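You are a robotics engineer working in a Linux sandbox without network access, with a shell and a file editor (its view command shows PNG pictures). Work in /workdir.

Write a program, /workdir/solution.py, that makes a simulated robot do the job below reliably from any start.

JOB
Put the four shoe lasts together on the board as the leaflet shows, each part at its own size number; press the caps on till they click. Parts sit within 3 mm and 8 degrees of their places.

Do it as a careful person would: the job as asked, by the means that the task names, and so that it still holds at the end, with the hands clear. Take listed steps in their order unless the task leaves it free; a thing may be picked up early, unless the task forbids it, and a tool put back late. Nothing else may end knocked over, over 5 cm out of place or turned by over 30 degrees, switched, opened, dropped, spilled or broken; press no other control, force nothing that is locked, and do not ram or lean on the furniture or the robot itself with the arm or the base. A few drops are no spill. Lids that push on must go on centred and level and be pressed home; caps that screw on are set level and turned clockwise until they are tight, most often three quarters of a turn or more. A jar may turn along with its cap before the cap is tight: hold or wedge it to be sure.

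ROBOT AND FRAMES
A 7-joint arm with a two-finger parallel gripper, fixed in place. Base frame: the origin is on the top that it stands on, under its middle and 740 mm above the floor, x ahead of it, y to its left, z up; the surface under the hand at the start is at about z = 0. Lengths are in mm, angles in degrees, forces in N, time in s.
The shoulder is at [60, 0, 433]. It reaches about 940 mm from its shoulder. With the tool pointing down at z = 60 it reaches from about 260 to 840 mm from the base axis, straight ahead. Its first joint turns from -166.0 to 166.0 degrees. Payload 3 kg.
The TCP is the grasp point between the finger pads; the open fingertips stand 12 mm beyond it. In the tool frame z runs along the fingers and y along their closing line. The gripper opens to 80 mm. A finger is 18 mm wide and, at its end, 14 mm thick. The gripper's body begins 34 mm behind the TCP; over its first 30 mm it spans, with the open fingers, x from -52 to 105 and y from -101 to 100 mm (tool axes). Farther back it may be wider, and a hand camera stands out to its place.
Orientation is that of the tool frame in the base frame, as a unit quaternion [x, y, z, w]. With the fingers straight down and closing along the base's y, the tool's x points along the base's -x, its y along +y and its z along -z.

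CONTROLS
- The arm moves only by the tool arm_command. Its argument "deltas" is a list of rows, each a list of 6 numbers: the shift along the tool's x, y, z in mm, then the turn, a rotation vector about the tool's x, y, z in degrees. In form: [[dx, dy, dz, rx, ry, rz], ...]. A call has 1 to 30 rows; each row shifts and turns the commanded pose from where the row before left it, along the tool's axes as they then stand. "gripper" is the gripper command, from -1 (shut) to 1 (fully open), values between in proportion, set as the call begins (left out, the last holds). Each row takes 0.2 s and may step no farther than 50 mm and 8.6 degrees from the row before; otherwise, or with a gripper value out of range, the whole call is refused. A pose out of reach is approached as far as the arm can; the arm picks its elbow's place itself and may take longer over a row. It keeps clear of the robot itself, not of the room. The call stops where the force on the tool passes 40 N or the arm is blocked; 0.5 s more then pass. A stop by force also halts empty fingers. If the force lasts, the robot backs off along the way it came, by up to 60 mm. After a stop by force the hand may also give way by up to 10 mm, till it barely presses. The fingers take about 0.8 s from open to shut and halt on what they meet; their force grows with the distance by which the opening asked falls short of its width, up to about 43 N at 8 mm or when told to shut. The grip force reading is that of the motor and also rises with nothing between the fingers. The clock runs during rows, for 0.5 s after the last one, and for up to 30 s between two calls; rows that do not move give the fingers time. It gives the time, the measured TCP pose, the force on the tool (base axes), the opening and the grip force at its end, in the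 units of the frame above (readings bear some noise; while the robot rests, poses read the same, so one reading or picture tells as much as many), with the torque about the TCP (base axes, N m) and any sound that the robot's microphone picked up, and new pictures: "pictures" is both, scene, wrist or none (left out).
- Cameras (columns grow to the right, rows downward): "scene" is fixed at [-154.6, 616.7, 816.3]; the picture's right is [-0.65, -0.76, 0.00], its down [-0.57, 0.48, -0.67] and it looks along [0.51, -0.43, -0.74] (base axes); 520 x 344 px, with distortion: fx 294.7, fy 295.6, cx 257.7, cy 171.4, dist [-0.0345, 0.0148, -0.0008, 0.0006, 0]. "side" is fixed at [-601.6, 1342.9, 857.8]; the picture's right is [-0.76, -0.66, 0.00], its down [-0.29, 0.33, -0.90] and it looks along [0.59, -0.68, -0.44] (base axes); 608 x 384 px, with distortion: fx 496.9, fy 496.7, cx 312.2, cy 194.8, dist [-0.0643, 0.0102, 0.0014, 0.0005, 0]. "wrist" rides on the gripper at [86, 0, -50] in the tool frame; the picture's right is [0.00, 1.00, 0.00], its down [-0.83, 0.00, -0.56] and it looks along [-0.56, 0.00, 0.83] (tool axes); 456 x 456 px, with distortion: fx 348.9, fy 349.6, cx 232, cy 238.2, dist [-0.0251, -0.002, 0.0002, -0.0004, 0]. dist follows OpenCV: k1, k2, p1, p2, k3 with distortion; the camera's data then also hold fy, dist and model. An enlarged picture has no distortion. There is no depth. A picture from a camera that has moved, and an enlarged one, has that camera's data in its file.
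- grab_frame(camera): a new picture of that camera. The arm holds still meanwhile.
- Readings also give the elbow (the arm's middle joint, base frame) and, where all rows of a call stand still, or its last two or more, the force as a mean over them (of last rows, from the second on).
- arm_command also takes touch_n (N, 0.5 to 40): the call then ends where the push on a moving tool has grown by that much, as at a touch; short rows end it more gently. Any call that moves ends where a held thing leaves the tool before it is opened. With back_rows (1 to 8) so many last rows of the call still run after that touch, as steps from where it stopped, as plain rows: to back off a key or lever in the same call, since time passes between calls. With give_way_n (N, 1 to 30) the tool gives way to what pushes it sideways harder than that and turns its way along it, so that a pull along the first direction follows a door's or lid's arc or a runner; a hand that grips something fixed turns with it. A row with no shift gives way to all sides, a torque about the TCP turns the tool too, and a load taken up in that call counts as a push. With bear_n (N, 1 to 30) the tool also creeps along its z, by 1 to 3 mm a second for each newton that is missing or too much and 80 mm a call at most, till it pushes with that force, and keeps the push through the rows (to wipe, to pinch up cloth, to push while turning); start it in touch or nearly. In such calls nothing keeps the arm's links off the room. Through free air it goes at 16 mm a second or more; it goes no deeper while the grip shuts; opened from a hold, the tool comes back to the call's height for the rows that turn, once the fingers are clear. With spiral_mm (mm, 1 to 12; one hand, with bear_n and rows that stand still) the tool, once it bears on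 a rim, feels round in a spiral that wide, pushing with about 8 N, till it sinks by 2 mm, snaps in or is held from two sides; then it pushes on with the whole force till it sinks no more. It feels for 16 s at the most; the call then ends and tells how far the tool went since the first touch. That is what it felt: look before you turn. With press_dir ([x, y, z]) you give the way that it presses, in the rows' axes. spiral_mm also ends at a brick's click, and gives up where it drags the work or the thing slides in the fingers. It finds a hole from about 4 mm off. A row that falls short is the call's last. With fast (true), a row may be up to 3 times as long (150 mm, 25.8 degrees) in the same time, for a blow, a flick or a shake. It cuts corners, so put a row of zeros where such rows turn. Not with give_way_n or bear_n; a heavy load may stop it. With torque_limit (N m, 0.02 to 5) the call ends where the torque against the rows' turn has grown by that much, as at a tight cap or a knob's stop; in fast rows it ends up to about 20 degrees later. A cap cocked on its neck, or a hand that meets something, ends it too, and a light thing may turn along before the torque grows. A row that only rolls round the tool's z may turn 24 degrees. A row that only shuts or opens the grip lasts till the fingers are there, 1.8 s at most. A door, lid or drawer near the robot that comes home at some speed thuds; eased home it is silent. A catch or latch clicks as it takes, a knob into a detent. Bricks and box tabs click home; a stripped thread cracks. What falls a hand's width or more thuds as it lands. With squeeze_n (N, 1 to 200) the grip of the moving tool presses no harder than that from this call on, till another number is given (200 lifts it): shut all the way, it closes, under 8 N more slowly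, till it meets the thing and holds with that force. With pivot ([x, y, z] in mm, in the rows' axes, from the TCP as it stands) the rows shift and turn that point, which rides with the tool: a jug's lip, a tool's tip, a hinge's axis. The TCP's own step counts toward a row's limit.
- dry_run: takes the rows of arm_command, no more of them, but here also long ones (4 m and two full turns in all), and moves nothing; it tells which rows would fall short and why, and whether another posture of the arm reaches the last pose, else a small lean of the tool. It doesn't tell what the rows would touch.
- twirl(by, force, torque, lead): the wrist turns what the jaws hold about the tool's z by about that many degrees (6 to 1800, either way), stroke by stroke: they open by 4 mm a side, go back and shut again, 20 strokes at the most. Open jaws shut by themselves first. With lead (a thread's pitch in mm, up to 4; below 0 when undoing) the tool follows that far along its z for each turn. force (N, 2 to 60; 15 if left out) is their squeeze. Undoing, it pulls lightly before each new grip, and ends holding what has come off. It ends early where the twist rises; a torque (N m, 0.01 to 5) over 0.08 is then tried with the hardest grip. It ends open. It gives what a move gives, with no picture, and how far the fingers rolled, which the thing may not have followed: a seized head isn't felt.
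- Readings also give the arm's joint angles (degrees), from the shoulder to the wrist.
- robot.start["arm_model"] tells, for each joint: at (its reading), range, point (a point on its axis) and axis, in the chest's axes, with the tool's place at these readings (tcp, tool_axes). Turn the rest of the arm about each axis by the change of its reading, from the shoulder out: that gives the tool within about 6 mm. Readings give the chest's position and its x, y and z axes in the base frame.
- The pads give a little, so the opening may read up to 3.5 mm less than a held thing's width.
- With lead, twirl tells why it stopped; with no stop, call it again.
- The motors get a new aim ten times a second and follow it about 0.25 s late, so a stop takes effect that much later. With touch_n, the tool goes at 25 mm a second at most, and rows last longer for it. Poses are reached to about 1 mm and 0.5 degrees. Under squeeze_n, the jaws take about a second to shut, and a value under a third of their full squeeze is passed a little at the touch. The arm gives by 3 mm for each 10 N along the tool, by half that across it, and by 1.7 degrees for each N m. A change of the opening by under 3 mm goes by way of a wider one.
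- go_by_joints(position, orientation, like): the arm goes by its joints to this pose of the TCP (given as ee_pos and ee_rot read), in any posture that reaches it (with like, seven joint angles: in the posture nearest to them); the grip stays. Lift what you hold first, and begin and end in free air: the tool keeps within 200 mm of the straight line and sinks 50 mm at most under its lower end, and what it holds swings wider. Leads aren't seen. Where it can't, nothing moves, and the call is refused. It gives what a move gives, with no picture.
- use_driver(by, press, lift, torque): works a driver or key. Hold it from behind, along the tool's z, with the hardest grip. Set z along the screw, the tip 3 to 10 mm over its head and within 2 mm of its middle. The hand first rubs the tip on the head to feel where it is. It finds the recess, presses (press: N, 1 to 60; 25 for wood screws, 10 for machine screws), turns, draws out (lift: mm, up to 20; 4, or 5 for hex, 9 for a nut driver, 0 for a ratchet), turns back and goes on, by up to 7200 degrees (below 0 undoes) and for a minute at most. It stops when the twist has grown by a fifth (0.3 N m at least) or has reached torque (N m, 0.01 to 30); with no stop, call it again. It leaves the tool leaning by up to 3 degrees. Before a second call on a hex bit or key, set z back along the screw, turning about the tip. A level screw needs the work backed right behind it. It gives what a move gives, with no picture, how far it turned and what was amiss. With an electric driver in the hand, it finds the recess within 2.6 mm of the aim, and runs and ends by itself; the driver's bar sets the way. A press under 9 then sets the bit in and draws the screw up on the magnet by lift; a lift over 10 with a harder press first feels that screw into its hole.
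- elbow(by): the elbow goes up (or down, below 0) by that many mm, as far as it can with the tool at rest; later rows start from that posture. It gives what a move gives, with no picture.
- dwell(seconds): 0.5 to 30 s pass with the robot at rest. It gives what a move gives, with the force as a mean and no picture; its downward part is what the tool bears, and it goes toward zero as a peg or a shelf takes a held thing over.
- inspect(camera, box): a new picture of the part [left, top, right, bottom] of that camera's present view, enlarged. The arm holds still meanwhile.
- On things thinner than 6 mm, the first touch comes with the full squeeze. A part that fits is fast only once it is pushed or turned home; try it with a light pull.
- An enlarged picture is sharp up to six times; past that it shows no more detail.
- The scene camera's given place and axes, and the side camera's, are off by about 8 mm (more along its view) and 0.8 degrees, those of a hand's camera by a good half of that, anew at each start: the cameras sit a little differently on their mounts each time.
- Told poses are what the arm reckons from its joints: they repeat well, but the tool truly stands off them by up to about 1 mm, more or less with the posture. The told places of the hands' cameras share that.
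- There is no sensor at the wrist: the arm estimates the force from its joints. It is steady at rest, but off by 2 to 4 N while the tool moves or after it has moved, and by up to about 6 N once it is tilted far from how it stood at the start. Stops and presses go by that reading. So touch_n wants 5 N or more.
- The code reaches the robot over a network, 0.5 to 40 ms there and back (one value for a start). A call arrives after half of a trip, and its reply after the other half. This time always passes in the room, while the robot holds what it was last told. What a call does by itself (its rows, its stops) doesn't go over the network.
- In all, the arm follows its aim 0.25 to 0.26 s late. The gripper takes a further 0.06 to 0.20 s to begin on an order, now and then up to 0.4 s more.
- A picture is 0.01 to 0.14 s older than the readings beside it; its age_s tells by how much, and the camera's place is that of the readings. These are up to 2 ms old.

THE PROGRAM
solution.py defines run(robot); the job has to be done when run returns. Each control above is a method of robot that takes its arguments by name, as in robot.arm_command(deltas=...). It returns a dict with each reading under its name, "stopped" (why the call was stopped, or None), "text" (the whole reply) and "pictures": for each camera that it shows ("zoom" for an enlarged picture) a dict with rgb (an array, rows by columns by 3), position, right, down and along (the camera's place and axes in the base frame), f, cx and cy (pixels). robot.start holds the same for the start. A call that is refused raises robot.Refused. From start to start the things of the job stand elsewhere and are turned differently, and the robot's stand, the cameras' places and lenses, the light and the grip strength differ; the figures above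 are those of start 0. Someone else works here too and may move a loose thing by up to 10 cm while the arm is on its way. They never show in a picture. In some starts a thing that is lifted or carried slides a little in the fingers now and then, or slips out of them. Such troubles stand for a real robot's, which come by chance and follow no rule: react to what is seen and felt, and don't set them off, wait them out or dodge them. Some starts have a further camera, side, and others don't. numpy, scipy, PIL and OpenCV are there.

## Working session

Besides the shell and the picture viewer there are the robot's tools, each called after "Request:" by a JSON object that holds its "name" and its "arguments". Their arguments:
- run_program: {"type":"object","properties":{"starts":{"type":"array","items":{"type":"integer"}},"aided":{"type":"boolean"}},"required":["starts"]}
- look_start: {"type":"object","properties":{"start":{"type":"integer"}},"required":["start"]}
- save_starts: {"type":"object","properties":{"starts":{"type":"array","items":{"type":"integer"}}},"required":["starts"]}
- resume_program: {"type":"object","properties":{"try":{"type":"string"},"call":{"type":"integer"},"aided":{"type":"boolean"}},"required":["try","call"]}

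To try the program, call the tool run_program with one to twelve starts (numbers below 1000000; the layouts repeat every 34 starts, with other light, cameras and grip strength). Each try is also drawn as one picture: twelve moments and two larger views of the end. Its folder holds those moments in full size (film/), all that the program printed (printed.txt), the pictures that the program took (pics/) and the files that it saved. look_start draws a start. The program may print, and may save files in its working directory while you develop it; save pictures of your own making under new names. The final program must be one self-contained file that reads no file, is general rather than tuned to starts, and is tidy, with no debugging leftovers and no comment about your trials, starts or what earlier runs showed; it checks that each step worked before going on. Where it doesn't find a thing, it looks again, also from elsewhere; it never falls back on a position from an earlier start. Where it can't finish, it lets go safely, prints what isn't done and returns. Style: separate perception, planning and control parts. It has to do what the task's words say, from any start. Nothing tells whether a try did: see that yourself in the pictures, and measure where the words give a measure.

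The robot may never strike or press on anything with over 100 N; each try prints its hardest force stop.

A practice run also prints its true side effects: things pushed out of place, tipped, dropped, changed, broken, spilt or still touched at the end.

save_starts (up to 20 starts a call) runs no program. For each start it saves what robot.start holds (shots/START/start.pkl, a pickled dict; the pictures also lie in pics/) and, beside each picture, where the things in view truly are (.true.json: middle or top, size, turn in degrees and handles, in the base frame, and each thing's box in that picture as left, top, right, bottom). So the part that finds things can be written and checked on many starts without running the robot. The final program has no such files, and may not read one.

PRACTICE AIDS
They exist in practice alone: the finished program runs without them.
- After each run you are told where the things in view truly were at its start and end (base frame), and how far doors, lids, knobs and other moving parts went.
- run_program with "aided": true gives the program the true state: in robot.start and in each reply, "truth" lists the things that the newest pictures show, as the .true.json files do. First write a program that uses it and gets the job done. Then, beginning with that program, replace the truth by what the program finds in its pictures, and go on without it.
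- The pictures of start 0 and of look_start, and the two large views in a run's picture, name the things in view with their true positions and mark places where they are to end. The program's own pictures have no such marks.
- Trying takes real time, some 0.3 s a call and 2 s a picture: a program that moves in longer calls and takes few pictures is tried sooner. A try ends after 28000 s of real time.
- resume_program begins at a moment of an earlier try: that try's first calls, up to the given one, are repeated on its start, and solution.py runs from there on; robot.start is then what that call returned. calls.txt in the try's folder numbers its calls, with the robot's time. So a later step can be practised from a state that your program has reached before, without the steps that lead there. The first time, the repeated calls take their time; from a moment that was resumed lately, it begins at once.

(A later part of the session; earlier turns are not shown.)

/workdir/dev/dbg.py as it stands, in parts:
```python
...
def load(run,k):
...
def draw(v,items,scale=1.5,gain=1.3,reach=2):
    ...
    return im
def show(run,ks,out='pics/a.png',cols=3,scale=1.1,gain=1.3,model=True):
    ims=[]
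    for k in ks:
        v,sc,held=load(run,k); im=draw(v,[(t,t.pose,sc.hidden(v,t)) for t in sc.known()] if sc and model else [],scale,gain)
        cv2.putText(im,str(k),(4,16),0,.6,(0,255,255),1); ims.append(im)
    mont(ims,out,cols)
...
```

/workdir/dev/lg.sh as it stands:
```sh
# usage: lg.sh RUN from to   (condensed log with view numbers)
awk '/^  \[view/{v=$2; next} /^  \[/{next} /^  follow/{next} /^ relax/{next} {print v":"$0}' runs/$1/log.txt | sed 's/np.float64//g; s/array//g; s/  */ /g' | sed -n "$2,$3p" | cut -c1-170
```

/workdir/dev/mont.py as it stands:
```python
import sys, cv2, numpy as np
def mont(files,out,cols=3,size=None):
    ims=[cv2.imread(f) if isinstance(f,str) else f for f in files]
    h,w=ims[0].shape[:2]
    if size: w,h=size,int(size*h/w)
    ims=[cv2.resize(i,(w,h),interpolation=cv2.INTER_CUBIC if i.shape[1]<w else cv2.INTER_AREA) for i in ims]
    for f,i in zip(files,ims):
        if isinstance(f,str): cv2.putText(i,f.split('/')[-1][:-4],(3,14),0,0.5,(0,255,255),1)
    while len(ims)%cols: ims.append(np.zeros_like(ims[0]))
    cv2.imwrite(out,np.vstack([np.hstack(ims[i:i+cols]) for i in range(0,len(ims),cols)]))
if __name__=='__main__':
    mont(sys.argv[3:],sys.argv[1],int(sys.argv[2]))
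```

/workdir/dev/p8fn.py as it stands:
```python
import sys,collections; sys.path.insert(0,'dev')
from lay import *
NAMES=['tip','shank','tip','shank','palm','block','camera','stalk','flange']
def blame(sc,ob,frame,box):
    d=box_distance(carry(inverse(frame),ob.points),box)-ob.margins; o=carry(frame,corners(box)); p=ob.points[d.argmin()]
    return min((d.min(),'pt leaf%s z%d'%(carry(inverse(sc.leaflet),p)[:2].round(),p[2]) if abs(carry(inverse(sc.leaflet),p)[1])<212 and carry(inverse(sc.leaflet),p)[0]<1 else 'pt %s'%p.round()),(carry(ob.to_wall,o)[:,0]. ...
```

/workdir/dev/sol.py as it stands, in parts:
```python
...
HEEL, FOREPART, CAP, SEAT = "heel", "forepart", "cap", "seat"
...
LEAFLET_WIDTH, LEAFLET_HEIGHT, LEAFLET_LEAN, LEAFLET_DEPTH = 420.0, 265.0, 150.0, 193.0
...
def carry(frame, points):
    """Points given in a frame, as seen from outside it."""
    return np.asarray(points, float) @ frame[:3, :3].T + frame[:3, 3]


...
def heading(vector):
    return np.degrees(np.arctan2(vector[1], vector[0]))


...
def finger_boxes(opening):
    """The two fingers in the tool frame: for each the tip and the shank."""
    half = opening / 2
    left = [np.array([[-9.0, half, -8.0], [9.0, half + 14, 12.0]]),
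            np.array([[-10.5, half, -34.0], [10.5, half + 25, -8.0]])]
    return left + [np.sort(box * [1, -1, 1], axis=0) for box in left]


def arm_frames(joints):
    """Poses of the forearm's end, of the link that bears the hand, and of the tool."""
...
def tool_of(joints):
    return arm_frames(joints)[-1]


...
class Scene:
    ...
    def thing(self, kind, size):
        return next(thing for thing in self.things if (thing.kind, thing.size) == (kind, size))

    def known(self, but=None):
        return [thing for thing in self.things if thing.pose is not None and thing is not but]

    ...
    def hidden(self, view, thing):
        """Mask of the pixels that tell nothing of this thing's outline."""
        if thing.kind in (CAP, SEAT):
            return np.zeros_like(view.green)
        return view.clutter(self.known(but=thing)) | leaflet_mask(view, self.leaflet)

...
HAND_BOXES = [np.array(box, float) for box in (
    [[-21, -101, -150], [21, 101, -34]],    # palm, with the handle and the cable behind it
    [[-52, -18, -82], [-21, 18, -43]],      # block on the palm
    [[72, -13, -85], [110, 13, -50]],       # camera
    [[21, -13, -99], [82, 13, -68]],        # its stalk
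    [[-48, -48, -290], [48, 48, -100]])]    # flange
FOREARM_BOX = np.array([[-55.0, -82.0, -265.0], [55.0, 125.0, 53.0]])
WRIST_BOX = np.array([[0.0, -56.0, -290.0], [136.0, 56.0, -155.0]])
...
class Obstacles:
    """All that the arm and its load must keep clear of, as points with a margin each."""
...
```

```bash
cd /workdir && sh dev/lg.sh 023_start14 1 2000 | grep -A12 "DROPPED cap 23" | cut -c1-180; echo; sh dev/lg.sh 023_start1 1 2000 | grep -B10 -A4 "TROUBLE.*40 N" | cut -c1-200; echo;  sh dev/lg.sh 023_start8 1 2000 | grep -B10 -A4 "TROUBLE.*40 N" | cut -c1-200
```

```text
203:DROPPED cap 23 [385.2 -82.6 150.9]
203:TROUBLE cap 23: practice drop
205:search cap 23 [385.2 -82.6 0. ] False [397.38 -98.44 19.5 ]
208: identify cap 23 0.42 False
209:search cap 23 [385.2 -82.6 0. ] False [403.75 -96.62 19.5 ]
212: identify cap 23 0.56 ((0.0), ([397.39, -97.24, 14. ]))
212:TROUBLE cap 23: the hand does not get at it
214:search cap 23 [397.39 -97.24 19.5 ] False [397.36 -98.07 19.5 ]
217: identify cap 23 0.49 False
218:search cap 23 [397.39 -97.24 19.5 ] False [399.24 -97.99 19.5 ]
221: identify cap 23 0.59 ((0.0), ([397.06, -97.07, 14. ]))
221:TROUBLE cap 23: the hand does not get at it
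223:search cap 23 [397.06 -97.07 19.5 ] False [397.46 -98.19 19.5 ]

126:DROPPED cap 25 [410.8 42.6 157.2]
126:TROUBLE cap 25: practice drop
128:search cap 25 [410.8 42.6 0. ] False [432.2 103.21 5.5 ]
131: identify cap 25 0.89 ((180.0), ([432.43, 103.47, 11. ]))
131:take cap 25 [432.43 103.47 11. ] tilt 180.00 cost 2.88 lean 10.00 t 729.00
132: hover [-0.61 -0.05 0. 0. 0. -0. ] 0.94 1.00 [ 27.5 23.8 -15.2 161.2 -20.5 -15.3 24.5]
133: at grasp [-0.63 0.08 0. -0. 0. 0. ] 0.72 1.00 [ 0.11 -0.43 0.19 0.12 -0.14 0.03]
133: width 19.10 19.98 31.40
134: in hand [-0.35 0.05 0.14 0.18 1.06 0. ] 0.71 0.45 19.10
134: STOP [ -3. 24. -6. 145. -116. 30. -8.] [465.5, -99.2, 115.3] [-0.8, 0.2, -1.5] 19.10 stopped in row 16: the force on the tool passed its limit at 40 N (the
134:TROUBLE cap 25: the arm stopped: stopped in row 16: the force on the tool passed its limit at 40 N (the readings are from after the stop); the commanded pose is now t
135: in hand [-0.19 0.01 0.15 0.1 0.59 0. ] 0.94 0.50 19.10
135: set down cap 25 [ 462.81 -177.57 22.49] -83.49 tilt 113.09 lean 55.39
137:search cap 25 [ 466.53 -181. 20.33] False [ 464.42 -178.97 5.5 ]
140: identify cap 25 0.91 ((90.00000031499793), ([ 467.12, -182.24, 10. ]))

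17: width 38.90 39.58 29.50
17:DROPPED heel 23 [276.2 275. 164.6]
17:TROUBLE heel 23: practice drop
19:search heel 23 [276.2 275. 0. ] False [128.56 253.32 25. ]
22: identify heel 23 [0.88 0.53 0.46 0.43 0.41 0.46 0.35] 102.48 [166.87 243.22 39.56]
22:take heel 23 [166.87 243.22 39.56] tilt 102.48 cost 5.33 lean 36.89 t 124.70
23: hover [-1.3 1.11 -0.59 0.24 -0.04 0.74] 0.95 0.93 [ 53.8 24.5 10.5 143.8 7.6 47.9 31.3]
24: at grasp [ 0.62 -0.71 0.23 0.26 -0.46 -0. ] 0.98 0.56 [ 0.75 0.16 -0.41 -0.06 -0.06 -0.4 ]
24: width 62.90 63.40 28.80
24: STOP [ 54. 37. 12. 148. 9. 32. 30.] [125.1, 256.3, 34.3] [0.5, 0.0, -3.3] 62.90 stopped in row 2: the force on the tool passed its limit at 40 N (the 
24:TROUBLE heel 23: the arm stopped: stopped in row 2: the force on the tool passed its limit at 40 N (the readings are from after the stop); the commanded pose is now th
24: STOP [ 54. 34. 12. 149. 9. 34. 30.] [125.4, 256.2, 47.8] [0.8, -0.6, -3.6] 62.90 egrees)
24:joints allow a turn about the tool's z of: [0.0, -120.0]
24:chest
25: in hand [ 0.07 -1.31 0.31 0.03 0.04 -0.12] 0.94 0.56 62.90
```

```bash
cd /workdir && export OMP_NUM_THREADS=1 OPENBLAS_NUM_THREADS=1 && python - <<'E'
import sys; sys.path.insert(0,'dev')
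from dbg import *
ims=[]
for run,ks in (('023_start0',(163,166,200,201)),('023_start14',(206,210)),('023_start8',(23,24))):
    for k in ks:
        v,sc,held=load(run,k); im=draw(v,[(t,t.pose,sc.hidden(v,t)) for t in sc.known()],1.0,1.1); cv2.putText(im,f'{run} {k}',(4,16),0,.6,(0,255,255),1); ims.append(im)
mont(ims,'pics/a.png',4)
E
grep -n -B8 -A3 "465.5, -99.2" runs/023_start1/log.txt | cut -c1-220
```

```text
409-take cap 25 [432.43 103.47  11.  ] tilt 180.00 cost 2.88 lean 10.00 t 729.00
410-  [view 132 t=729.0]
411- hover [-0.61 -0.05  0.    0.    0.   -0.  ] 0.94 1.00 [ 27.5  23.8 -15.2 161.2 -20.5 -15.3  24.5]
412-  [view 133 t=735.2]
413- at grasp [-0.63  0.08  0.   -0.    0.    0.  ] 0.72 1.00 [ 0.11 -0.43  0.19  0.12 -0.14  0.03]
414- width 19.10 19.98 31.40
415-  [view 134 t=738.0]
416- in hand [-0.35  0.05  0.14  0.18  1.06  0.  ] 0.71 0.45 19.10
417: STOP [  -3.   24.   -6.  145. -116.   30.   -8.] [465.5, -99.2, 115.3] [-0.8, 0.2, -1.5] 19.10 stopped in row 16: the force on the tool passed its limit at 40 N (the
418-TROUBLE cap 25: the arm stopped: stopped in row 16: the force on the tool passed its limit at 40 N (the readings are from after the stop); the commanded pose is now the measured one
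419-  [view 135 t=743.2]
420- in hand [-0.19  0.01  0.15  0.1   0.59  0.  ] 0.94 0.50 19.10
```

View /workdir/pics/a.png

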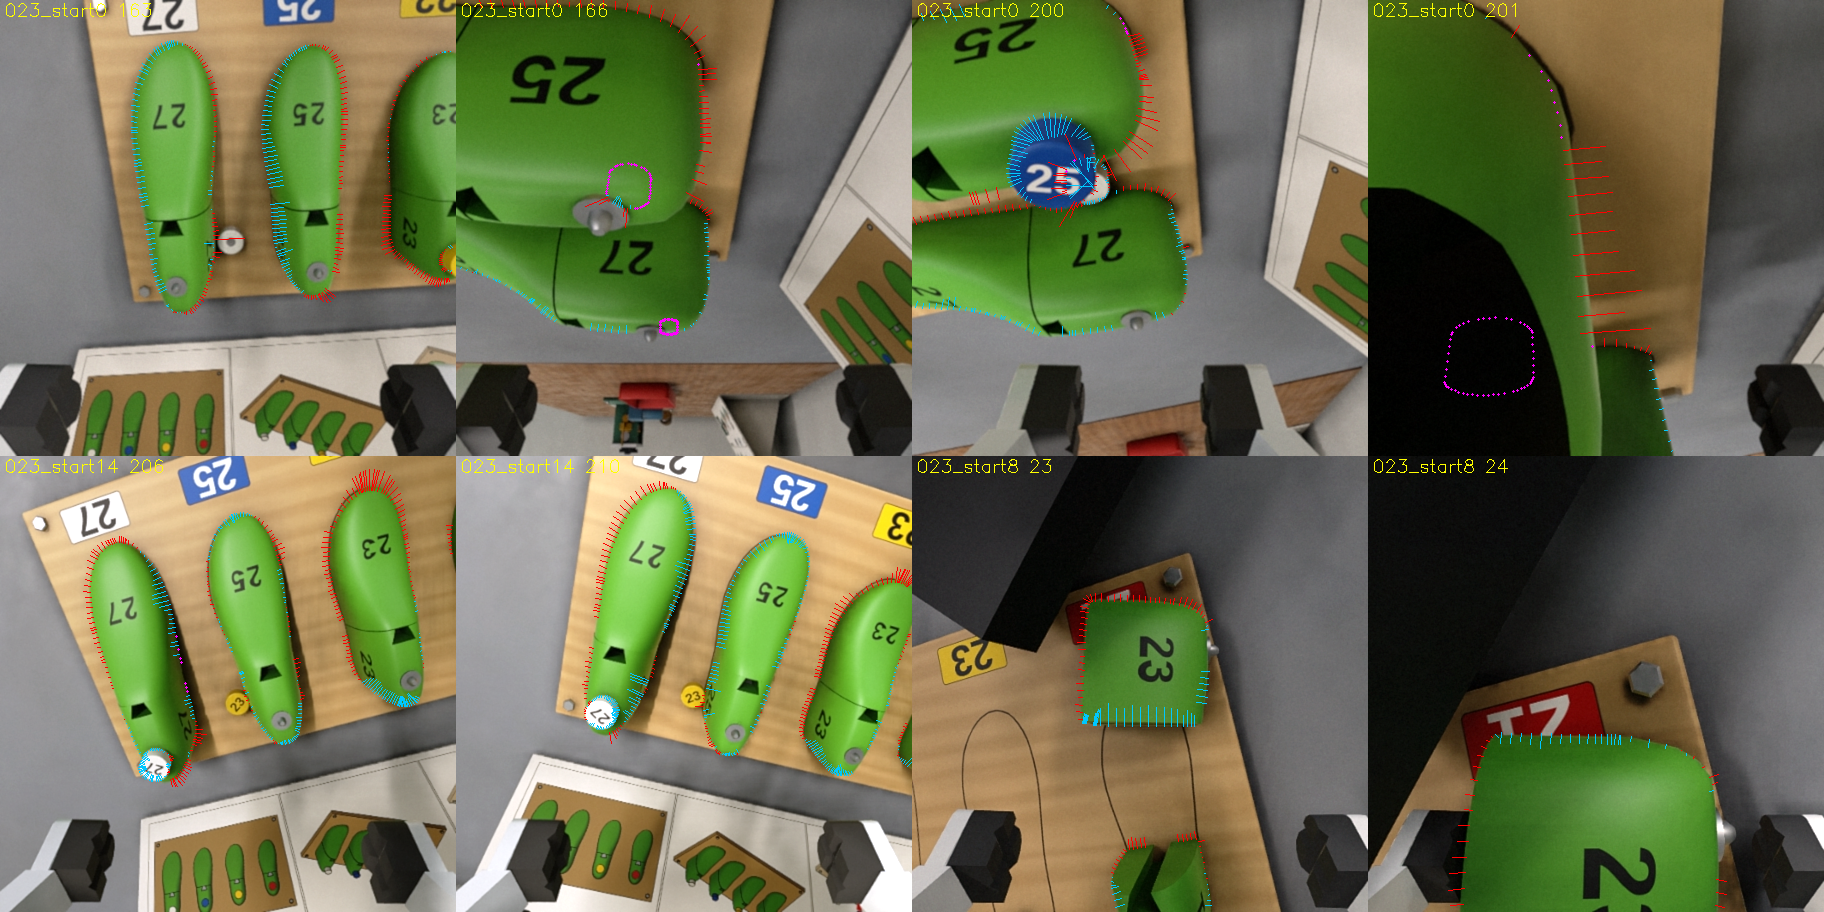

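```bash
cd /workdir && export OMP_NUM_THREADS=1 OPENBLAS_NUM_THREADS=1 && timeout 500 python dev/d3.py 023_start14 213 cap 23; cat dev/d4.py; python - <<'E'
import sys; sys.path.insert(0,'dev')
from dbg import *
from p8fn import blame,NAMES
for run,k,q in (('023_start1',134,[-3,24,-6,145,-116,30,-8]),('023_start8',24,[54,37,12,148,9,32,30])):
    v,sc,held=load(run,k); ob=Obstacles(sc,without=[held] if held else [sc.thing(HEEL,23)],margin=0.); q=np.array(q,float); t=tool_of(q)
    print(run,'leaflet',sc.leaflet[:3,3],heading(sc.leaflet[:,0]),carry(sc.leaflet,[-LEAFLET_DEPTH/2,0,0]),'tool',t[:3,3],t[:3,2],t[:3,0])
    for box,n in zip(finger_boxes(19 if held else 63)+HAND_BOXES,NAMES): print('  ',n,blame(sc,ob,t,box))
    for f,box,n in zip(arm_frames(q),(FOREARM_BOX,WRIST_BOX),('forearm','wrist')): print('  ',n,blame(sc,ob,f,box))
E
```

```text
import sys; sys.path.insert(0,'dev')
from dbg import *
from p8fn import blame, NAMES
run,k,kind,size=sys.argv[1],int(sys.argv[2]),sys.argv[3],int(sys.argv[4]); q=np.array(list(map(float,sys.argv[5:12]))); op=float(sys.argv[12])
v,sc,held=load(run,k); th=sc.thing(kind,size)
ob=Obstacles(sc,without=[th],margin=0.)
fo,wr,tool=arm_frames(q); print('tool',tool[:3,3],'yaw',yaw_of(tool),'lean',180-tilt_of(tool),'thing',th.pose[:3,3],tilt_of(th.pose))
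for f,box,n in [(tool,b,n) for b,n in zip(finger_boxes(op)+HAND_BOXES,NAMES)]+[(fo,FOREARM_BOX,'forearm'),(wr,WRIST_BOX,'wrist')]:
    print(n,'%.1f %s'%blame(sc,ob,f,box),'| own %.1f'%box_distance(carry(inverse(f)@th.pose,th.shape.skin),box).min())
023_start1 leaflet [451.01 183.11   0.  ] 179.51680921051116 [547.5 182.3   0. ] tool [462.99 -98.74 112.21] [ 0.31 -0.53 -0.79] [ 0.29 -0.74  0.61]
   tip (np.float64(81.95166187480721), 'pt leaf[-49. 210.] z86')
   shank (np.float64(81.0966135256614), 'pt leaf[-49. 210.] z86')
   tip (np.float64(56.1033196911997), 'pt leaf[-56. 210.] z99')
   shank (np.float64(45.80871189128332), 'pt leaf[-64. 210.] z112')
   palm (np.float64(-9.696764513223286), 'pt leaf[-82. 210.] z145')
   block (np.float64(52.48463856840018), 'pt leaf[-49. 210.] z86')
   camera (np.float64(112.26673958437803), 'pt leaf[-94. 210.] z165')
   stalk (np.float64(87.90653498858981), 'pt leaf[-79. 210.] z139')
   flange (np.float64(67.63861941483313), 'pt leaf[-75. 170.] z132')
   forearm (np.float64(94.03008252343166), 'pt leaf[-139.  210.] z245')
   wrist (np.float64(100.56529646507421), 'pt leaf[-109.  180.] z192')
023_start8 leaflet [410.05 291.54   0.  ] -135.05703098516028 [478.35 359.71   0.  ] tool [123.31 253.44  34.2 ] [-0.42 -0.44 -0.79] [-0.76 -0.31  0.58]
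   tip (np.float64(-1.5663547481555042), 'board')
   shank (np.float64(12.958380955454725), 'board')
   tip (np.float64(8.180297709276356), 'pt [140. 215.  70.]')
   shank (np.float64(2.420146549308498), 'pt [140. 215.  70.]')
   palm (np.float64(1.5669178386314897), 'pt [140. 215.  85.]')
   block (np.float64(7.148762128152413), 'pt [203. 308.  64.]')
   camera (np.float64(26.016216493610187), 'pt [ 96. 215. 100.]')
   stalk (np.float64(39.823019396094224), 'pt [125. 215. 100.]')
   flange (np.float64(20.425197622156205), 'pt [209. 314.  66.]')
   forearm (np.float64(95.49994767253841), 'pt [140. 215. 100.]')
   wrist (np.float64(80.05101681270902), 'pt [231. 318.  74.]')Traceback (most recent call last):
  File "/workdir/dev/d3.py", line 5, in <module>
    v,sc,held=load(run,k); th=sc.thing(kind,size); print(th.pose[:3,3],tilt_of(th.pose), sc.board[:3,3],heading(sc.board[:,0]))
                                                         ~~~~~~~^^^^^^
TypeError: 'NoneType' object is not subscriptable
```

```bash
cd /workdir && ls -la . dev && wc -l dev/m*.py && cat dev/build.sh && cat dev/m0_head.py
```

```text
.:
total 140
drwxr-xr-x  7 agent agent   4096 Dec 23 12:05 .
drwxr-xr-x 22 root  root    4096 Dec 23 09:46 ..
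drwxr-xr-x  4 agent agent   4096 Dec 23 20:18 dev
drwxr-xr-x  2 agent agent   4096 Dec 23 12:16 pics
drwxr-xr-x 74 agent agent   4096 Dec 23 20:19 runs
drwxr-xr-x 38 agent agent   4096 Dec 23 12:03 shots
-rw-r--r--  1 agent agent 110581 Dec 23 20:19 solution.py
drwxr-xr-x  3 agent agent   4096 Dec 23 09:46 start0
-rw-r--r--  1 agent agent    779 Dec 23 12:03 tab.py

dev:
total 22552
drwxr-xr-x 4 agent agent     4096 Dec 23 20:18 .
drwxr-xr-x 7 agent agent     4096 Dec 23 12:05 ..
-rw-r--r-- 1 agent agent    10606 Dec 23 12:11 board0.pkl
-rw-r--r-- 1 agent agent      395 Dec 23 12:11 board0b.pkl
-rw-r--r-- 1 agent agent      323 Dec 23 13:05 build.sh
-rw-r--r-- 1 agent agent     1539 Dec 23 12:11 cam.py
-rw-r--r-- 1 agent agent      307 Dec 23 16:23 d2.py
-rw-r--r-- 1 agent agent     1510 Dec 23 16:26 d3.py
-rw-r--r-- 1 agent agent      698 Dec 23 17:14 d4.py
-rw-r--r-- 1 agent agent     1035 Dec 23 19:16 d5.py
-rw-r--r-- 1 agent agent     1182 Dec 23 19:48 d6.py
-rw-r--r-- 1 agent agent     1918 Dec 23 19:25 dbg.py
-rw-r--r-- 1 agent agent     1270 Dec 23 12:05 ex1.py
-rw-r--r-- 1 agent agent      911 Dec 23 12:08 ex2.py
-rw-r--r-- 1 agent agent     2482 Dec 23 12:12 ex3.py
-rw-r--r-- 1 agent agent     1812 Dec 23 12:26 ex4.py
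-rw-r--r-- 1 agent agent     2455 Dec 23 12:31 ex5.py
-rw-r--r-- 1 agent agent      495 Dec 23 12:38 ex6.py
-rw-r--r-- 1 agent agent     1891 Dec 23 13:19 ex7.py
-rw-r--r-- 1 agent agent     3059 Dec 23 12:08 exlib.py
-rw-r--r-- 1 agent agent     5983 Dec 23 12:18 fitshape.py
-rw-r--r-- 1 agent agent     3084 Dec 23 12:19 fitshape2.py
-rw-r--r-- 1 agent agent     2635 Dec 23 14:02 kin.py
-rw-r--r-- 1 agent agent    79268 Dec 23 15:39 lay.pkl
-rw-r--r-- 1 agent agent     1683 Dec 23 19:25 lay.py
-rw-r--r-- 1 agent agent      251 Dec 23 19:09 lg.sh
-rw-r--r-- 1 agent agent    13466 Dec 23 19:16 m0_head.py
-rw-r--r-- 1 agent agent    36867 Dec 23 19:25 m1_perc.py
-rw-r--r-- 1 agent agent    28041 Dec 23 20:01 m2_plan.py
-rw-r--r-- 1 agent agent    29107 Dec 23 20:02 m3_ctrl.py
-rw-r--r-- 1 agent agent     1819 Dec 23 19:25 m4_dev.py
-rw-r--r-- 1 agent agent      656 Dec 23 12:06 mont.py
drwxr-xr-x 2 agent agent     4096 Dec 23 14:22 old
drwxr-xr-x 2 agent agent     4096 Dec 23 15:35 old2
-rw-r--r-- 1 agent agent      881 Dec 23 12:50 p1.py
-rw-r--r-- 1 agent agent     2674 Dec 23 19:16 p10.py
-rw-r--r-- 1 agent agent     1813 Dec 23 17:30 p11.py
-rw-r--r-- 1 agent agent      698 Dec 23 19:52 p12.py
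-rw-r--r-- 1 agent agent      630 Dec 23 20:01 p13.py
-rw-r--r-- 1 agent agent      965 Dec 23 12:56 p2.py
-rw-r--r-- 1 agent agent      864 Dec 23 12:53 p3.py
-rw-r--r-- 1 agent agent      704 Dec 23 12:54 p4.py
-rw-r--r-- 1 agent agent      637 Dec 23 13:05 p5.py
-rw-r--r-- 1 agent agent      923 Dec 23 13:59 p6.py
-rw-r--r-- 1 agent agent      685 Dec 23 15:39 p7.py
-rw-r--r-- 1 agent agent     2281 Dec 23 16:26 p8.py
-rw-r--r-- 1 agent agent      631 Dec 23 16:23 p8fn.py
-rw-r--r-- 1 agent agent      352 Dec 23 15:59 p9.py
-rw-r--r-- 1 agent agent      214 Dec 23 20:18 q.sh
-rw-r--r-- 1 agent agent      896 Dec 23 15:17 q1.py
-rw-r--r-- 1 agent agent     1321 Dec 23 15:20 q2.py
-rw-r--r-- 1 agent agent      875 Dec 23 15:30 q3.py
-rw-r--r-- 1 agent agent     1266 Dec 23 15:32 q4.py
-rw-r--r-- 1 agent agent     1823 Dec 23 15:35 q5.py
-rw-r--r-- 1 agent agent     2016 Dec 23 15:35 q6.py
-rw-r--r-- 1 agent agent      728 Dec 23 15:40 q7.py
-rw-r--r-- 1 agent agent     1277 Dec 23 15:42 q8.py
-rw-r--r-- 1 agent agent     1051 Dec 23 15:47 q9.py
-rw-r--r-- 1 agent agent     4277 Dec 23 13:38 refit.py
-rw-r--r-- 1 agent agent      924 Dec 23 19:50 s1.py
-rw-r--r-- 1 agent agent      516 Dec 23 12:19 shape0.pkl
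-rw-r--r-- 1 agent agent 22477052 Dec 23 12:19 shape1.pkl
-rw-r--r-- 1 agent agent   109300 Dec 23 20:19 sol.py
-rw-r--r-- 1 agent agent      506 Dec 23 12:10 t1.py
-rw-r--r-- 1 agent agent     3197 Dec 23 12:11 t2.py
-rw-r--r-- 1 agent agent     2156 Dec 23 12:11 t3.py
-rw-r--r-- 1 agent agent      596 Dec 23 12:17 t4.py
-rw-r--r-- 1 agent agent     1593 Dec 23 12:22 t5.py
-rw-r--r-- 1 agent agent      510 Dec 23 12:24 t6.py
-rw-r--r-- 1 agent agent      979 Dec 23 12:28 t7.py
-rw-r--r-- 1 agent agent     1243 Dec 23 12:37 t8.py
-rw-r--r-- 1 agent agent     1088 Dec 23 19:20 w1.py
-rw-r--r-- 1 agent agent      815 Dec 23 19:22 w2.py
-rw-r--r-- 1 agent agent      695 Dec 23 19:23 w3.py
-rw-r--r-- 1 agent agent      434 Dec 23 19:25 w4.py
-rw-r--r-- 1 agent agent     2076 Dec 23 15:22 x1.py
-rw-r--r-- 1 agent agent     1281 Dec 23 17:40 x2.py
   314 dev/m0_head.py
   682 dev/m1_perc.py
   540 dev/m2_plan.py
   565 dev/m3_ctrl.py
    35 dev/m4_dev.py
    12 dev/mont.py
  2148 total
cd /workdir; cat dev/m0_head.py dev/m1_perc.py dev/m2_plan.py dev/m3_ctrl.py dev/m4_dev.py > dev/sol.py
if [ "$1" = final ]; then cat dev/m0_head.py dev/m1_perc.py dev/m2_plan.py dev/m3_ctrl.py | grep -v '#DEV$' > solution.py; else cp dev/sol.py solution.py; fi
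python -c "import sys; sys.path.insert(0,'dev'); import sol"
"""Put four shoe lasts together on their board: heels on the pegs, foreparts down the dovetails, caps on the pins.

The file has four parts: geometry, perception, planning and control.
Lengths are in mm, angles in degrees, and poses are 4 x 4 matrices in the base frame unless named otherwise.
"""
import heapq
import itertools
from contextlib import suppress
from dataclasses import dataclass, field
from functools import lru_cache

import cv2
import numpy as np
from scipy import ndimage
from scipy.interpolate import PchipInterpolator
from scipy.optimize import least_squares, linear_sum_assignment
from scipy.spatial import ConvexHull, KDTree
from scipy.spatial.transform import Rotation

# ======================================================================================================================
# Geometry
#
# The frame of a last lies in its sole, in the middle of the joint, with x toward the toe. The board's frame is that of
# a last in the middle of the board. The frame of a cap lies in the middle of its open end.
# ======================================================================================================================

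HEEL, FOREPART, CAP, SEAT = "heel", "forepart", "cap", "seat"
SIZES = (21, 23, 25, 27)
LANE_Y = {21: -138.0, 23: -46.0, 25: 46.0, 27: 138.0}
BOARD_TOP = 14.0
BOARD_BOX = np.array([[-87.0, -189.0, -BOARD_TOP], [147.0, 189.0, 0.0]])
PEG_BOX = np.array([[-8.0, -4.0, 0.0], [8.0, 4.0, 20.0]])
LABEL_BOX = np.array([[115.0, -25.0, 0.0], [142.0, 25.0, 0.0]])
BOLT_BOX, BOLTS = np.array([[-6.0, -6.0, 0.0], [6.0, 6.0, 4.0]]), [(x, y) for x in (-75, 135) for y in (-177, 177)]
TENON_BOX = np.array([[-9.0, -7.0, 4.0], [0.0, 7.0, 42.0]])
SLOT_BOX = np.array([[-9.5, -8.0, -1.0], [0.5, 8.0, 65.0]])
CAP_RADIUS, CAP_HEIGHT, SEAT_RADIUS, PIN_HEIGHT = 10.0, 11.0, 7.0, 5.0
PIN_BOX = np.array([[-SEAT_RADIUS, -SEAT_RADIUS, -3.0], [SEAT_RADIUS, SEAT_RADIUS, PIN_HEIGHT]])
LEAFLET_WIDTH, LEAFLET_HEIGHT, LEAFLET_LEAN, LEAFLET_DEPTH = 420.0, 265.0, 150.0, 193.0
SHOULDER = np.array([60.0, 0.0, 433.0])
UPPER_ARM, FOREARM, ELBOW_OFFSET, WRIST_OFFSET, HAND_LENGTH = 316.0, 384.0, 82.5, 88.0, 207.0
JOINT_RANGE = np.array([[-164, 164], [-99, 99], [-164, 164], [6, 174], [-164, 164], [-33, 179], [-209, 119]], float)
STAND_BOX = np.array([[-200.0, -135.0, 70.0], [140.0, 215.0, 100.0]])
POST_BOX = np.array([[-190.0, 145.0, 100.0], [-140.0, 195.0, 800.0]])
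TRUNK_BOX = np.array([[0.0, -60.0, 100.0], [120.0, 60.0, 480.0]])

# The profile of the smallest last from heel (0) to toe (1). Each section is the upper half of a superellipse.
JOINT = 0.4
PROFILE = np.array([
    # along, width, middle, top, sole, exponent
    [0.00, 0.100, 0.00, 31.3, 0.00, 2.60],
    [0.01, 0.243, 0.00, 40.7, 0.00, 2.60],
    [0.03, 0.421, 0.00, 48.1, 0.00, 2.60],
    [0.06, 0.559, 0.00, 52.8, 0.00, 2.60],
    [0.10, 0.654, 0.00, 54.6, 0.00, 2.60],
    [0.15, 0.722, 0.00, 54.9, 0.00, 2.60],
    [0.20, 0.752, 0.00, 54.6, 0.00, 2.60],
    [0.25, 0.766, 0.00, 54.3, 0.00, 2.62],
    [0.30, 0.774, 0.00, 53.6, 0.00, 2.66],
    [0.35, 0.782, 0.00, 52.5, 0.00, 2.75],
    [0.40, 0.797, 0.00, 51.0, 0.00, 2.87],
    [0.45, 0.829, 0.00, 47.5, 0.00, 3.00],
    [0.50, 0.871, 0.00, 41.6, 0.00, 3.12],
    [0.55, 0.914, -0.07, 36.4, 0.00, 3.20],
    [0.60, 0.949, -0.30, 32.1, 0.00, 3.20],
    [0.65, 0.979, -0.66, 28.1, 0.00, 3.20],
    [0.70, 0.991, -1.10, 25.1, 0.00, 3.20],
    [0.75, 0.978, -1.75, 22.7, 0.00, 3.20],
    [0.80, 0.939, -2.50, 20.9, 0.00, 3.20],
    [0.85, 0.877, -3.38, 19.5, 0.20, 3.20],
    [0.90, 0.762, -4.30, 18.1, 1.56, 3.20],
    [0.94, 0.616, -5.28, 16.5, 3.62, 3.20],
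    [0.97, 0.454, -6.10, 14.7, 5.19, 3.20],
    [0.99, 0.266, -6.60, 11.5, 6.38, 3.20],
    [1.00, 0.100, -6.80, 9.0, 8.00, 3.20]])


def pose(position=(0.0, 0.0, 0.0), rotation=None):
    matrix = np.eye(4)
    matrix[:3, 3] = position
    if rotation is not None:
        matrix[:3, :3] = rotation
    return matrix


def shift(x=0.0, y=0.0, z=0.0):
    return pose((x, y, z))


def turn(x=0.0, y=0.0, z=0.0):
    """The pose that turns by this rotation vector."""
    return pose(rotation=Rotation.from_rotvec([x, y, z], degrees=True).as_matrix())


def inverse(frame):
    return pose(-frame[:3, :3].T @ frame[:3, 3], frame[:3, :3].T)


def carry(frame, points):
    """Points given in a frame, as seen from outside it."""
    return np.asarray(points, float) @ frame[:3, :3].T + frame[:3, 3]


def difference(first, second):
    """Shift and rotation vector that lead from the first pose to the second, in the first one's axes."""
    step = inverse(first) @ second
    return np.r_[step[:3, 3], Rotation.from_matrix(step[:3, :3]).as_rotvec(degrees=True)]


def stepped(frame, step):
    return frame @ shift(*step[:3]) @ turn(*step[3:])


def heading(vector):
    return np.degrees(np.arctan2(vector[1], vector[0]))


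def tilt_of(frame):
    return np.degrees(np.arccos(np.clip(frame[2, 2], -1, 1)))


def levelling(down):
    """The shortest turn that brings this direction straight down."""
    axis = np.cross(down, [0, 0, -1.0])
    return turn(*unit(axis + [1e-9, 0, 0]) * np.degrees(np.arctan2(np.linalg.norm(axis), -down[2])))


def wrapped(angle):
    return (angle + 180.0) % 360.0 - 180.0


def unit(vectors):
    return vectors / (np.linalg.norm(vectors, axis=-1, keepdims=True) + 1e-12)


def circle(count):
    angle = np.linspace(0, 2 * np.pi, count, endpoint=False)
    return np.c_[np.cos(angle), np.sin(angle), 0 * angle]


def corners(box):
    return np.array(list(itertools.product(*np.transpose(box))))


def box_points(box, spacing):
    counts = np.ceil(np.ptp(box, axis=0) / spacing).astype(int) + 1
    return np.array(list(itertools.product(*(np.linspace(*ends, n) for ends, n in zip(box.T, counts)))))


def box_distance(points, box):
    """Signed distance of points from a box that is given by its lowest and highest corner."""
    outside = np.maximum(box[0] - points, points - box[1])
    return np.linalg.norm(np.maximum(outside, 0.0), axis=-1) + np.minimum(outside.max(axis=-1), 0.0)


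def last_length(size):
    return size * 20.0 / 3.0


def last_width(size):
    return 50.1 + 1.5 * (size - 21)


def joint_height(size):
    return 51.0 + 1.45 * (size - 21)


def peg_x(size):
    return -0.24 * last_length(size)


def seat_on_heel(size):
    """The disc on which the cap sits."""
    return shift(peg_x(size), 0, 55.4 + 1.5 * (size - 21))


def last_profile(size, along):
    """x, half width, middle line, top, sole and the section's exponent at these shares of a last's length."""
    width, middle, top, sole, exponent = PchipInterpolator(PROFILE[:, 0], PROFILE[:, 1:])(along).T
    rise = joint_height(size) / joint_height(21)
    return (along - JOINT) * last_length(size), width * last_width(size) / 2, middle, top * rise, sole * rise, exponent


class Shape:
    """A body lofted through convex rings, with boxes where fittings hide its surface."""

    def __init__(self, rings, fittings=()):
        self.rings, self.fittings = rings, fittings
        self.points = np.vstack([rings[::2, ::3].reshape(-1, 3), rings[-1, ::3]] + [corners(box) for box in fittings])
        self.box = np.array([self.points.min(axis=0), self.points.max(axis=0)])
        self.centre = (rings.min(axis=(0, 1)) + rings.max(axis=(0, 1))) / 2
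        ends = np.broadcast_to(rings[[0, -1]].mean(axis=1, keepdims=True), (2,) + rings.shape[1:])
        lids = [ends + share * (rings[[0, -1]] - ends) for share in (0.2, 0.5, 0.8)]
        self.skin = np.vstack([np.concatenate([rings] + lids).reshape(-1, 3)] + [corners(box) for box in fittings])
        hull = ConvexHull(np.concatenate([rings[:-1:2], rings[-1:]])[:, ::2].reshape(-1, 3))
        wedges = hull.points[hull.simplices] - self.centre
        self.hull, self.planes = hull.points[hull.vertices], hull.equations
        self.mass = self.centre + np.average(wedges.sum(axis=1) / 4, axis=0, weights=np.abs(np.linalg.det(wedges)))
        grid = np.concatenate([ends[:1], rings, ends[1:]])
        beside = np.roll(grid, -1, axis=1)
        faces = unit(np.cross(beside[:-1] - grid[1:], beside[1:] - grid[:-1]))
        self.edges = np.concatenate([(grid + beside)[1:-1], (grid[:-1] + grid[1:])[1:-1]]).reshape(-1, 3) / 2
        self.one_side = np.concatenate([faces[:-1], faces[1:-1]]).reshape(-1, 3)
        self.other_side = np.concatenate([faces[1:], np.roll(faces, 1, axis=1)[1:-1]]).reshape(-1, 3)

    def contour(self, eye):
        """Points where the surface turns away from the eye, and its normals there."""
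        rays = self.edges - eye
        one, other = (rays * self.one_side).sum(1), (rays * self.other_side).sum(1)
        found = one * other < 0
        share = (one[found] / (one - other)[found])[:, None]
        return self.edges[found], unit((1 - share) * self.one_side[found] + share * self.other_side[found])


@lru_cache(maxsize=None)
def shape_of(kind, size):
    if kind in (CAP, SEAT):
        radius, levels = (CAP_RADIUS, np.linspace(0, CAP_HEIGHT, 7)) if kind == CAP else (SEAT_RADIUS, (-1.0, 0.0))
        return Shape(np.array([radius * circle(48) + [0, 0, z] for z in levels]))
    if kind == HEEL:
        along = np.r_[0, 0.005, 0.01, 0.02, 0.03, 0.045, np.linspace(0.06, JOINT, 18)]
        fittings = (carry(seat_on_heel(size), PIN_BOX),)
    else:
        along = np.r_[np.linspace(JOINT, 0.94, 28), 0.955, 0.97, 0.98, 0.99, 0.995, 1]
        fittings = (TENON_BOX,)
    x, half, middle, top, sole, exponent = (column[:, None] for column in last_profile(size, along))
    angle = np.linspace(0, np.pi, 41)
    radius = (np.abs(np.cos(angle)) ** exponent + np.abs(np.sin(angle)) ** exponent) ** (-1 / exponent)
    across = np.hstack([radius * np.cos(angle), np.linspace(-1, 1, 18)[1:-1] + 0 * x])
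    up = np.hstack([radius * np.sin(angle), np.zeros(16) + 0 * x])
    return Shape(np.stack([x + 0 * up, middle + half * across, sole + (top - sole) * up], axis=-1), fittings)


@dataclass(eq=False)
class Thing:
    """A part or a cap. Its pose is None while it is missing; one that is upset may have toppled."""
    kind: str
    size: int
    pose: np.ndarray = None
    last_seen: np.ndarray = None
    upset: bool = False
    placed: bool = False
    failures: float = 0.0
    tried: list = field(default_factory=list)

    @property
    def shape(self):
        return shape_of(self.kind, self.size)

    @property
    def centre(self):
        return carry(self.pose, self.shape.centre)

    @property
    def upright(self):
        return tilt_of(self.pose) < 7

    def lose(self, upset, near=None):
        self.last_seen = self.centre if near is None else near
        self.pose, self.upset, self.placed = None, upset, False

    def __str__(self):
        return f"{self.kind} {self.size}"


def finger_boxes(opening):
    """The two fingers in the tool frame: for each the tip and the shank."""
    half = opening / 2
    left = [np.array([[-9.0, half, -8.0], [9.0, half + 14, 12.0]]),
            np.array([[-10.5, half, -34.0], [10.5, half + 25, -8.0]])]
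    return left + [np.sort(box * [1, -1, 1], axis=0) for box in left]


def arm_frames(joints):
    """Poses of the forearm's end, of the link that bears the hand, and of the tool."""
    q1, q2, q3, q4, q5, q6, q7 = joints
    elbow = shift(*SHOULDER) @ turn(z=q1) @ turn(y=q2) @ turn(z=q3) @ shift(ELBOW_OFFSET, 0, UPPER_ARM) @ turn(y=q4)
    forearm = elbow @ shift(-ELBOW_OFFSET, 0, FOREARM) @ turn(z=q5)
    wrist = forearm @ turn(y=q6) @ shift(-WRIST_OFFSET, 0, HAND_LENGTH)
    return forearm, wrist, wrist @ turn(z=q7)


def tool_of(joints):
    return arm_frames(joints)[-1]


def angle_about(axis, first, second):
    return np.arctan2((np.cross(first, second) * axis).sum(axis=-1), (first * second).sum(axis=-1))


def postures(tool):
    """Joint angles that give this pose: two rows for each angle of the last joint, with NaN where there are none."""
    q7 = np.tile(np.radians(np.arange(*JOINT_RANGE[6], 1.5)), 2)[:, None]
    branch = np.repeat([1, -1], len(q7) // 2)[:, None]
    along, inward = tool[:3, 2], np.cos(q7) * tool[:3, 0] - np.sin(q7) * tool[:3, 1]
    reach = tool[:3, 3] - HAND_LENGTH * along + WRIST_OFFSET * inward - SHOULDER
    upper, lower = np.hypot(UPPER_ARM, ELBOW_OFFSET), np.hypot(FOREARM, ELBOW_OFFSET)
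    with np.errstate(invalid="ignore"):
        q4 = np.arccos(((reach ** 2).sum(axis=1, keepdims=True) - upper ** 2 - lower ** 2) / (2 * upper * lower))
        q4 += np.arctan2(ELBOW_OFFSET, UPPER_ARM) + np.arctan2(ELBOW_OFFSET, FOREARM)
        ahead = UPPER_ARM * np.cos(q4) + ELBOW_OFFSET * np.sin(q4) + FOREARM
        aside = ELBOW_OFFSET * (np.cos(q4) - 1) - UPPER_ARM * np.sin(q4)
        down, out = reach @ along[:, None], -(reach * inward).sum(axis=1, keepdims=True)
        q6 = np.arctan2(out, down) - branch * np.arccos(ahead / np.hypot(out, down))
    forearm = np.cos(q6) * along - np.sin(q6) * inward
    normal = (reach - ahead * forearm) / aside
    hinge, upper_arm = np.cross(forearm, normal), np.cos(q4) * forearm - np.sin(q4) * normal
    forward = np.sign(np.cross(upper_arm, hinge)[:, 2])
    q1 = np.arctan2(forward * upper_arm[:, 1], forward * upper_arm[:, 0])
    q2 = forward * np.arccos(np.clip(upper_arm[:, 2], -1, 1))
    q3 = angle_about(upper_arm, np.c_[-np.sin(q1), np.cos(q1), 0 * q1], hinge)
    q5 = angle_about(forearm, hinge, np.cross(along, inward))
    middle = JOINT_RANGE.mean(axis=1)
    return middle + wrapped(np.degrees(np.c_[q1, q2, q3, q4, q5, q6, q7]) - middle)
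```

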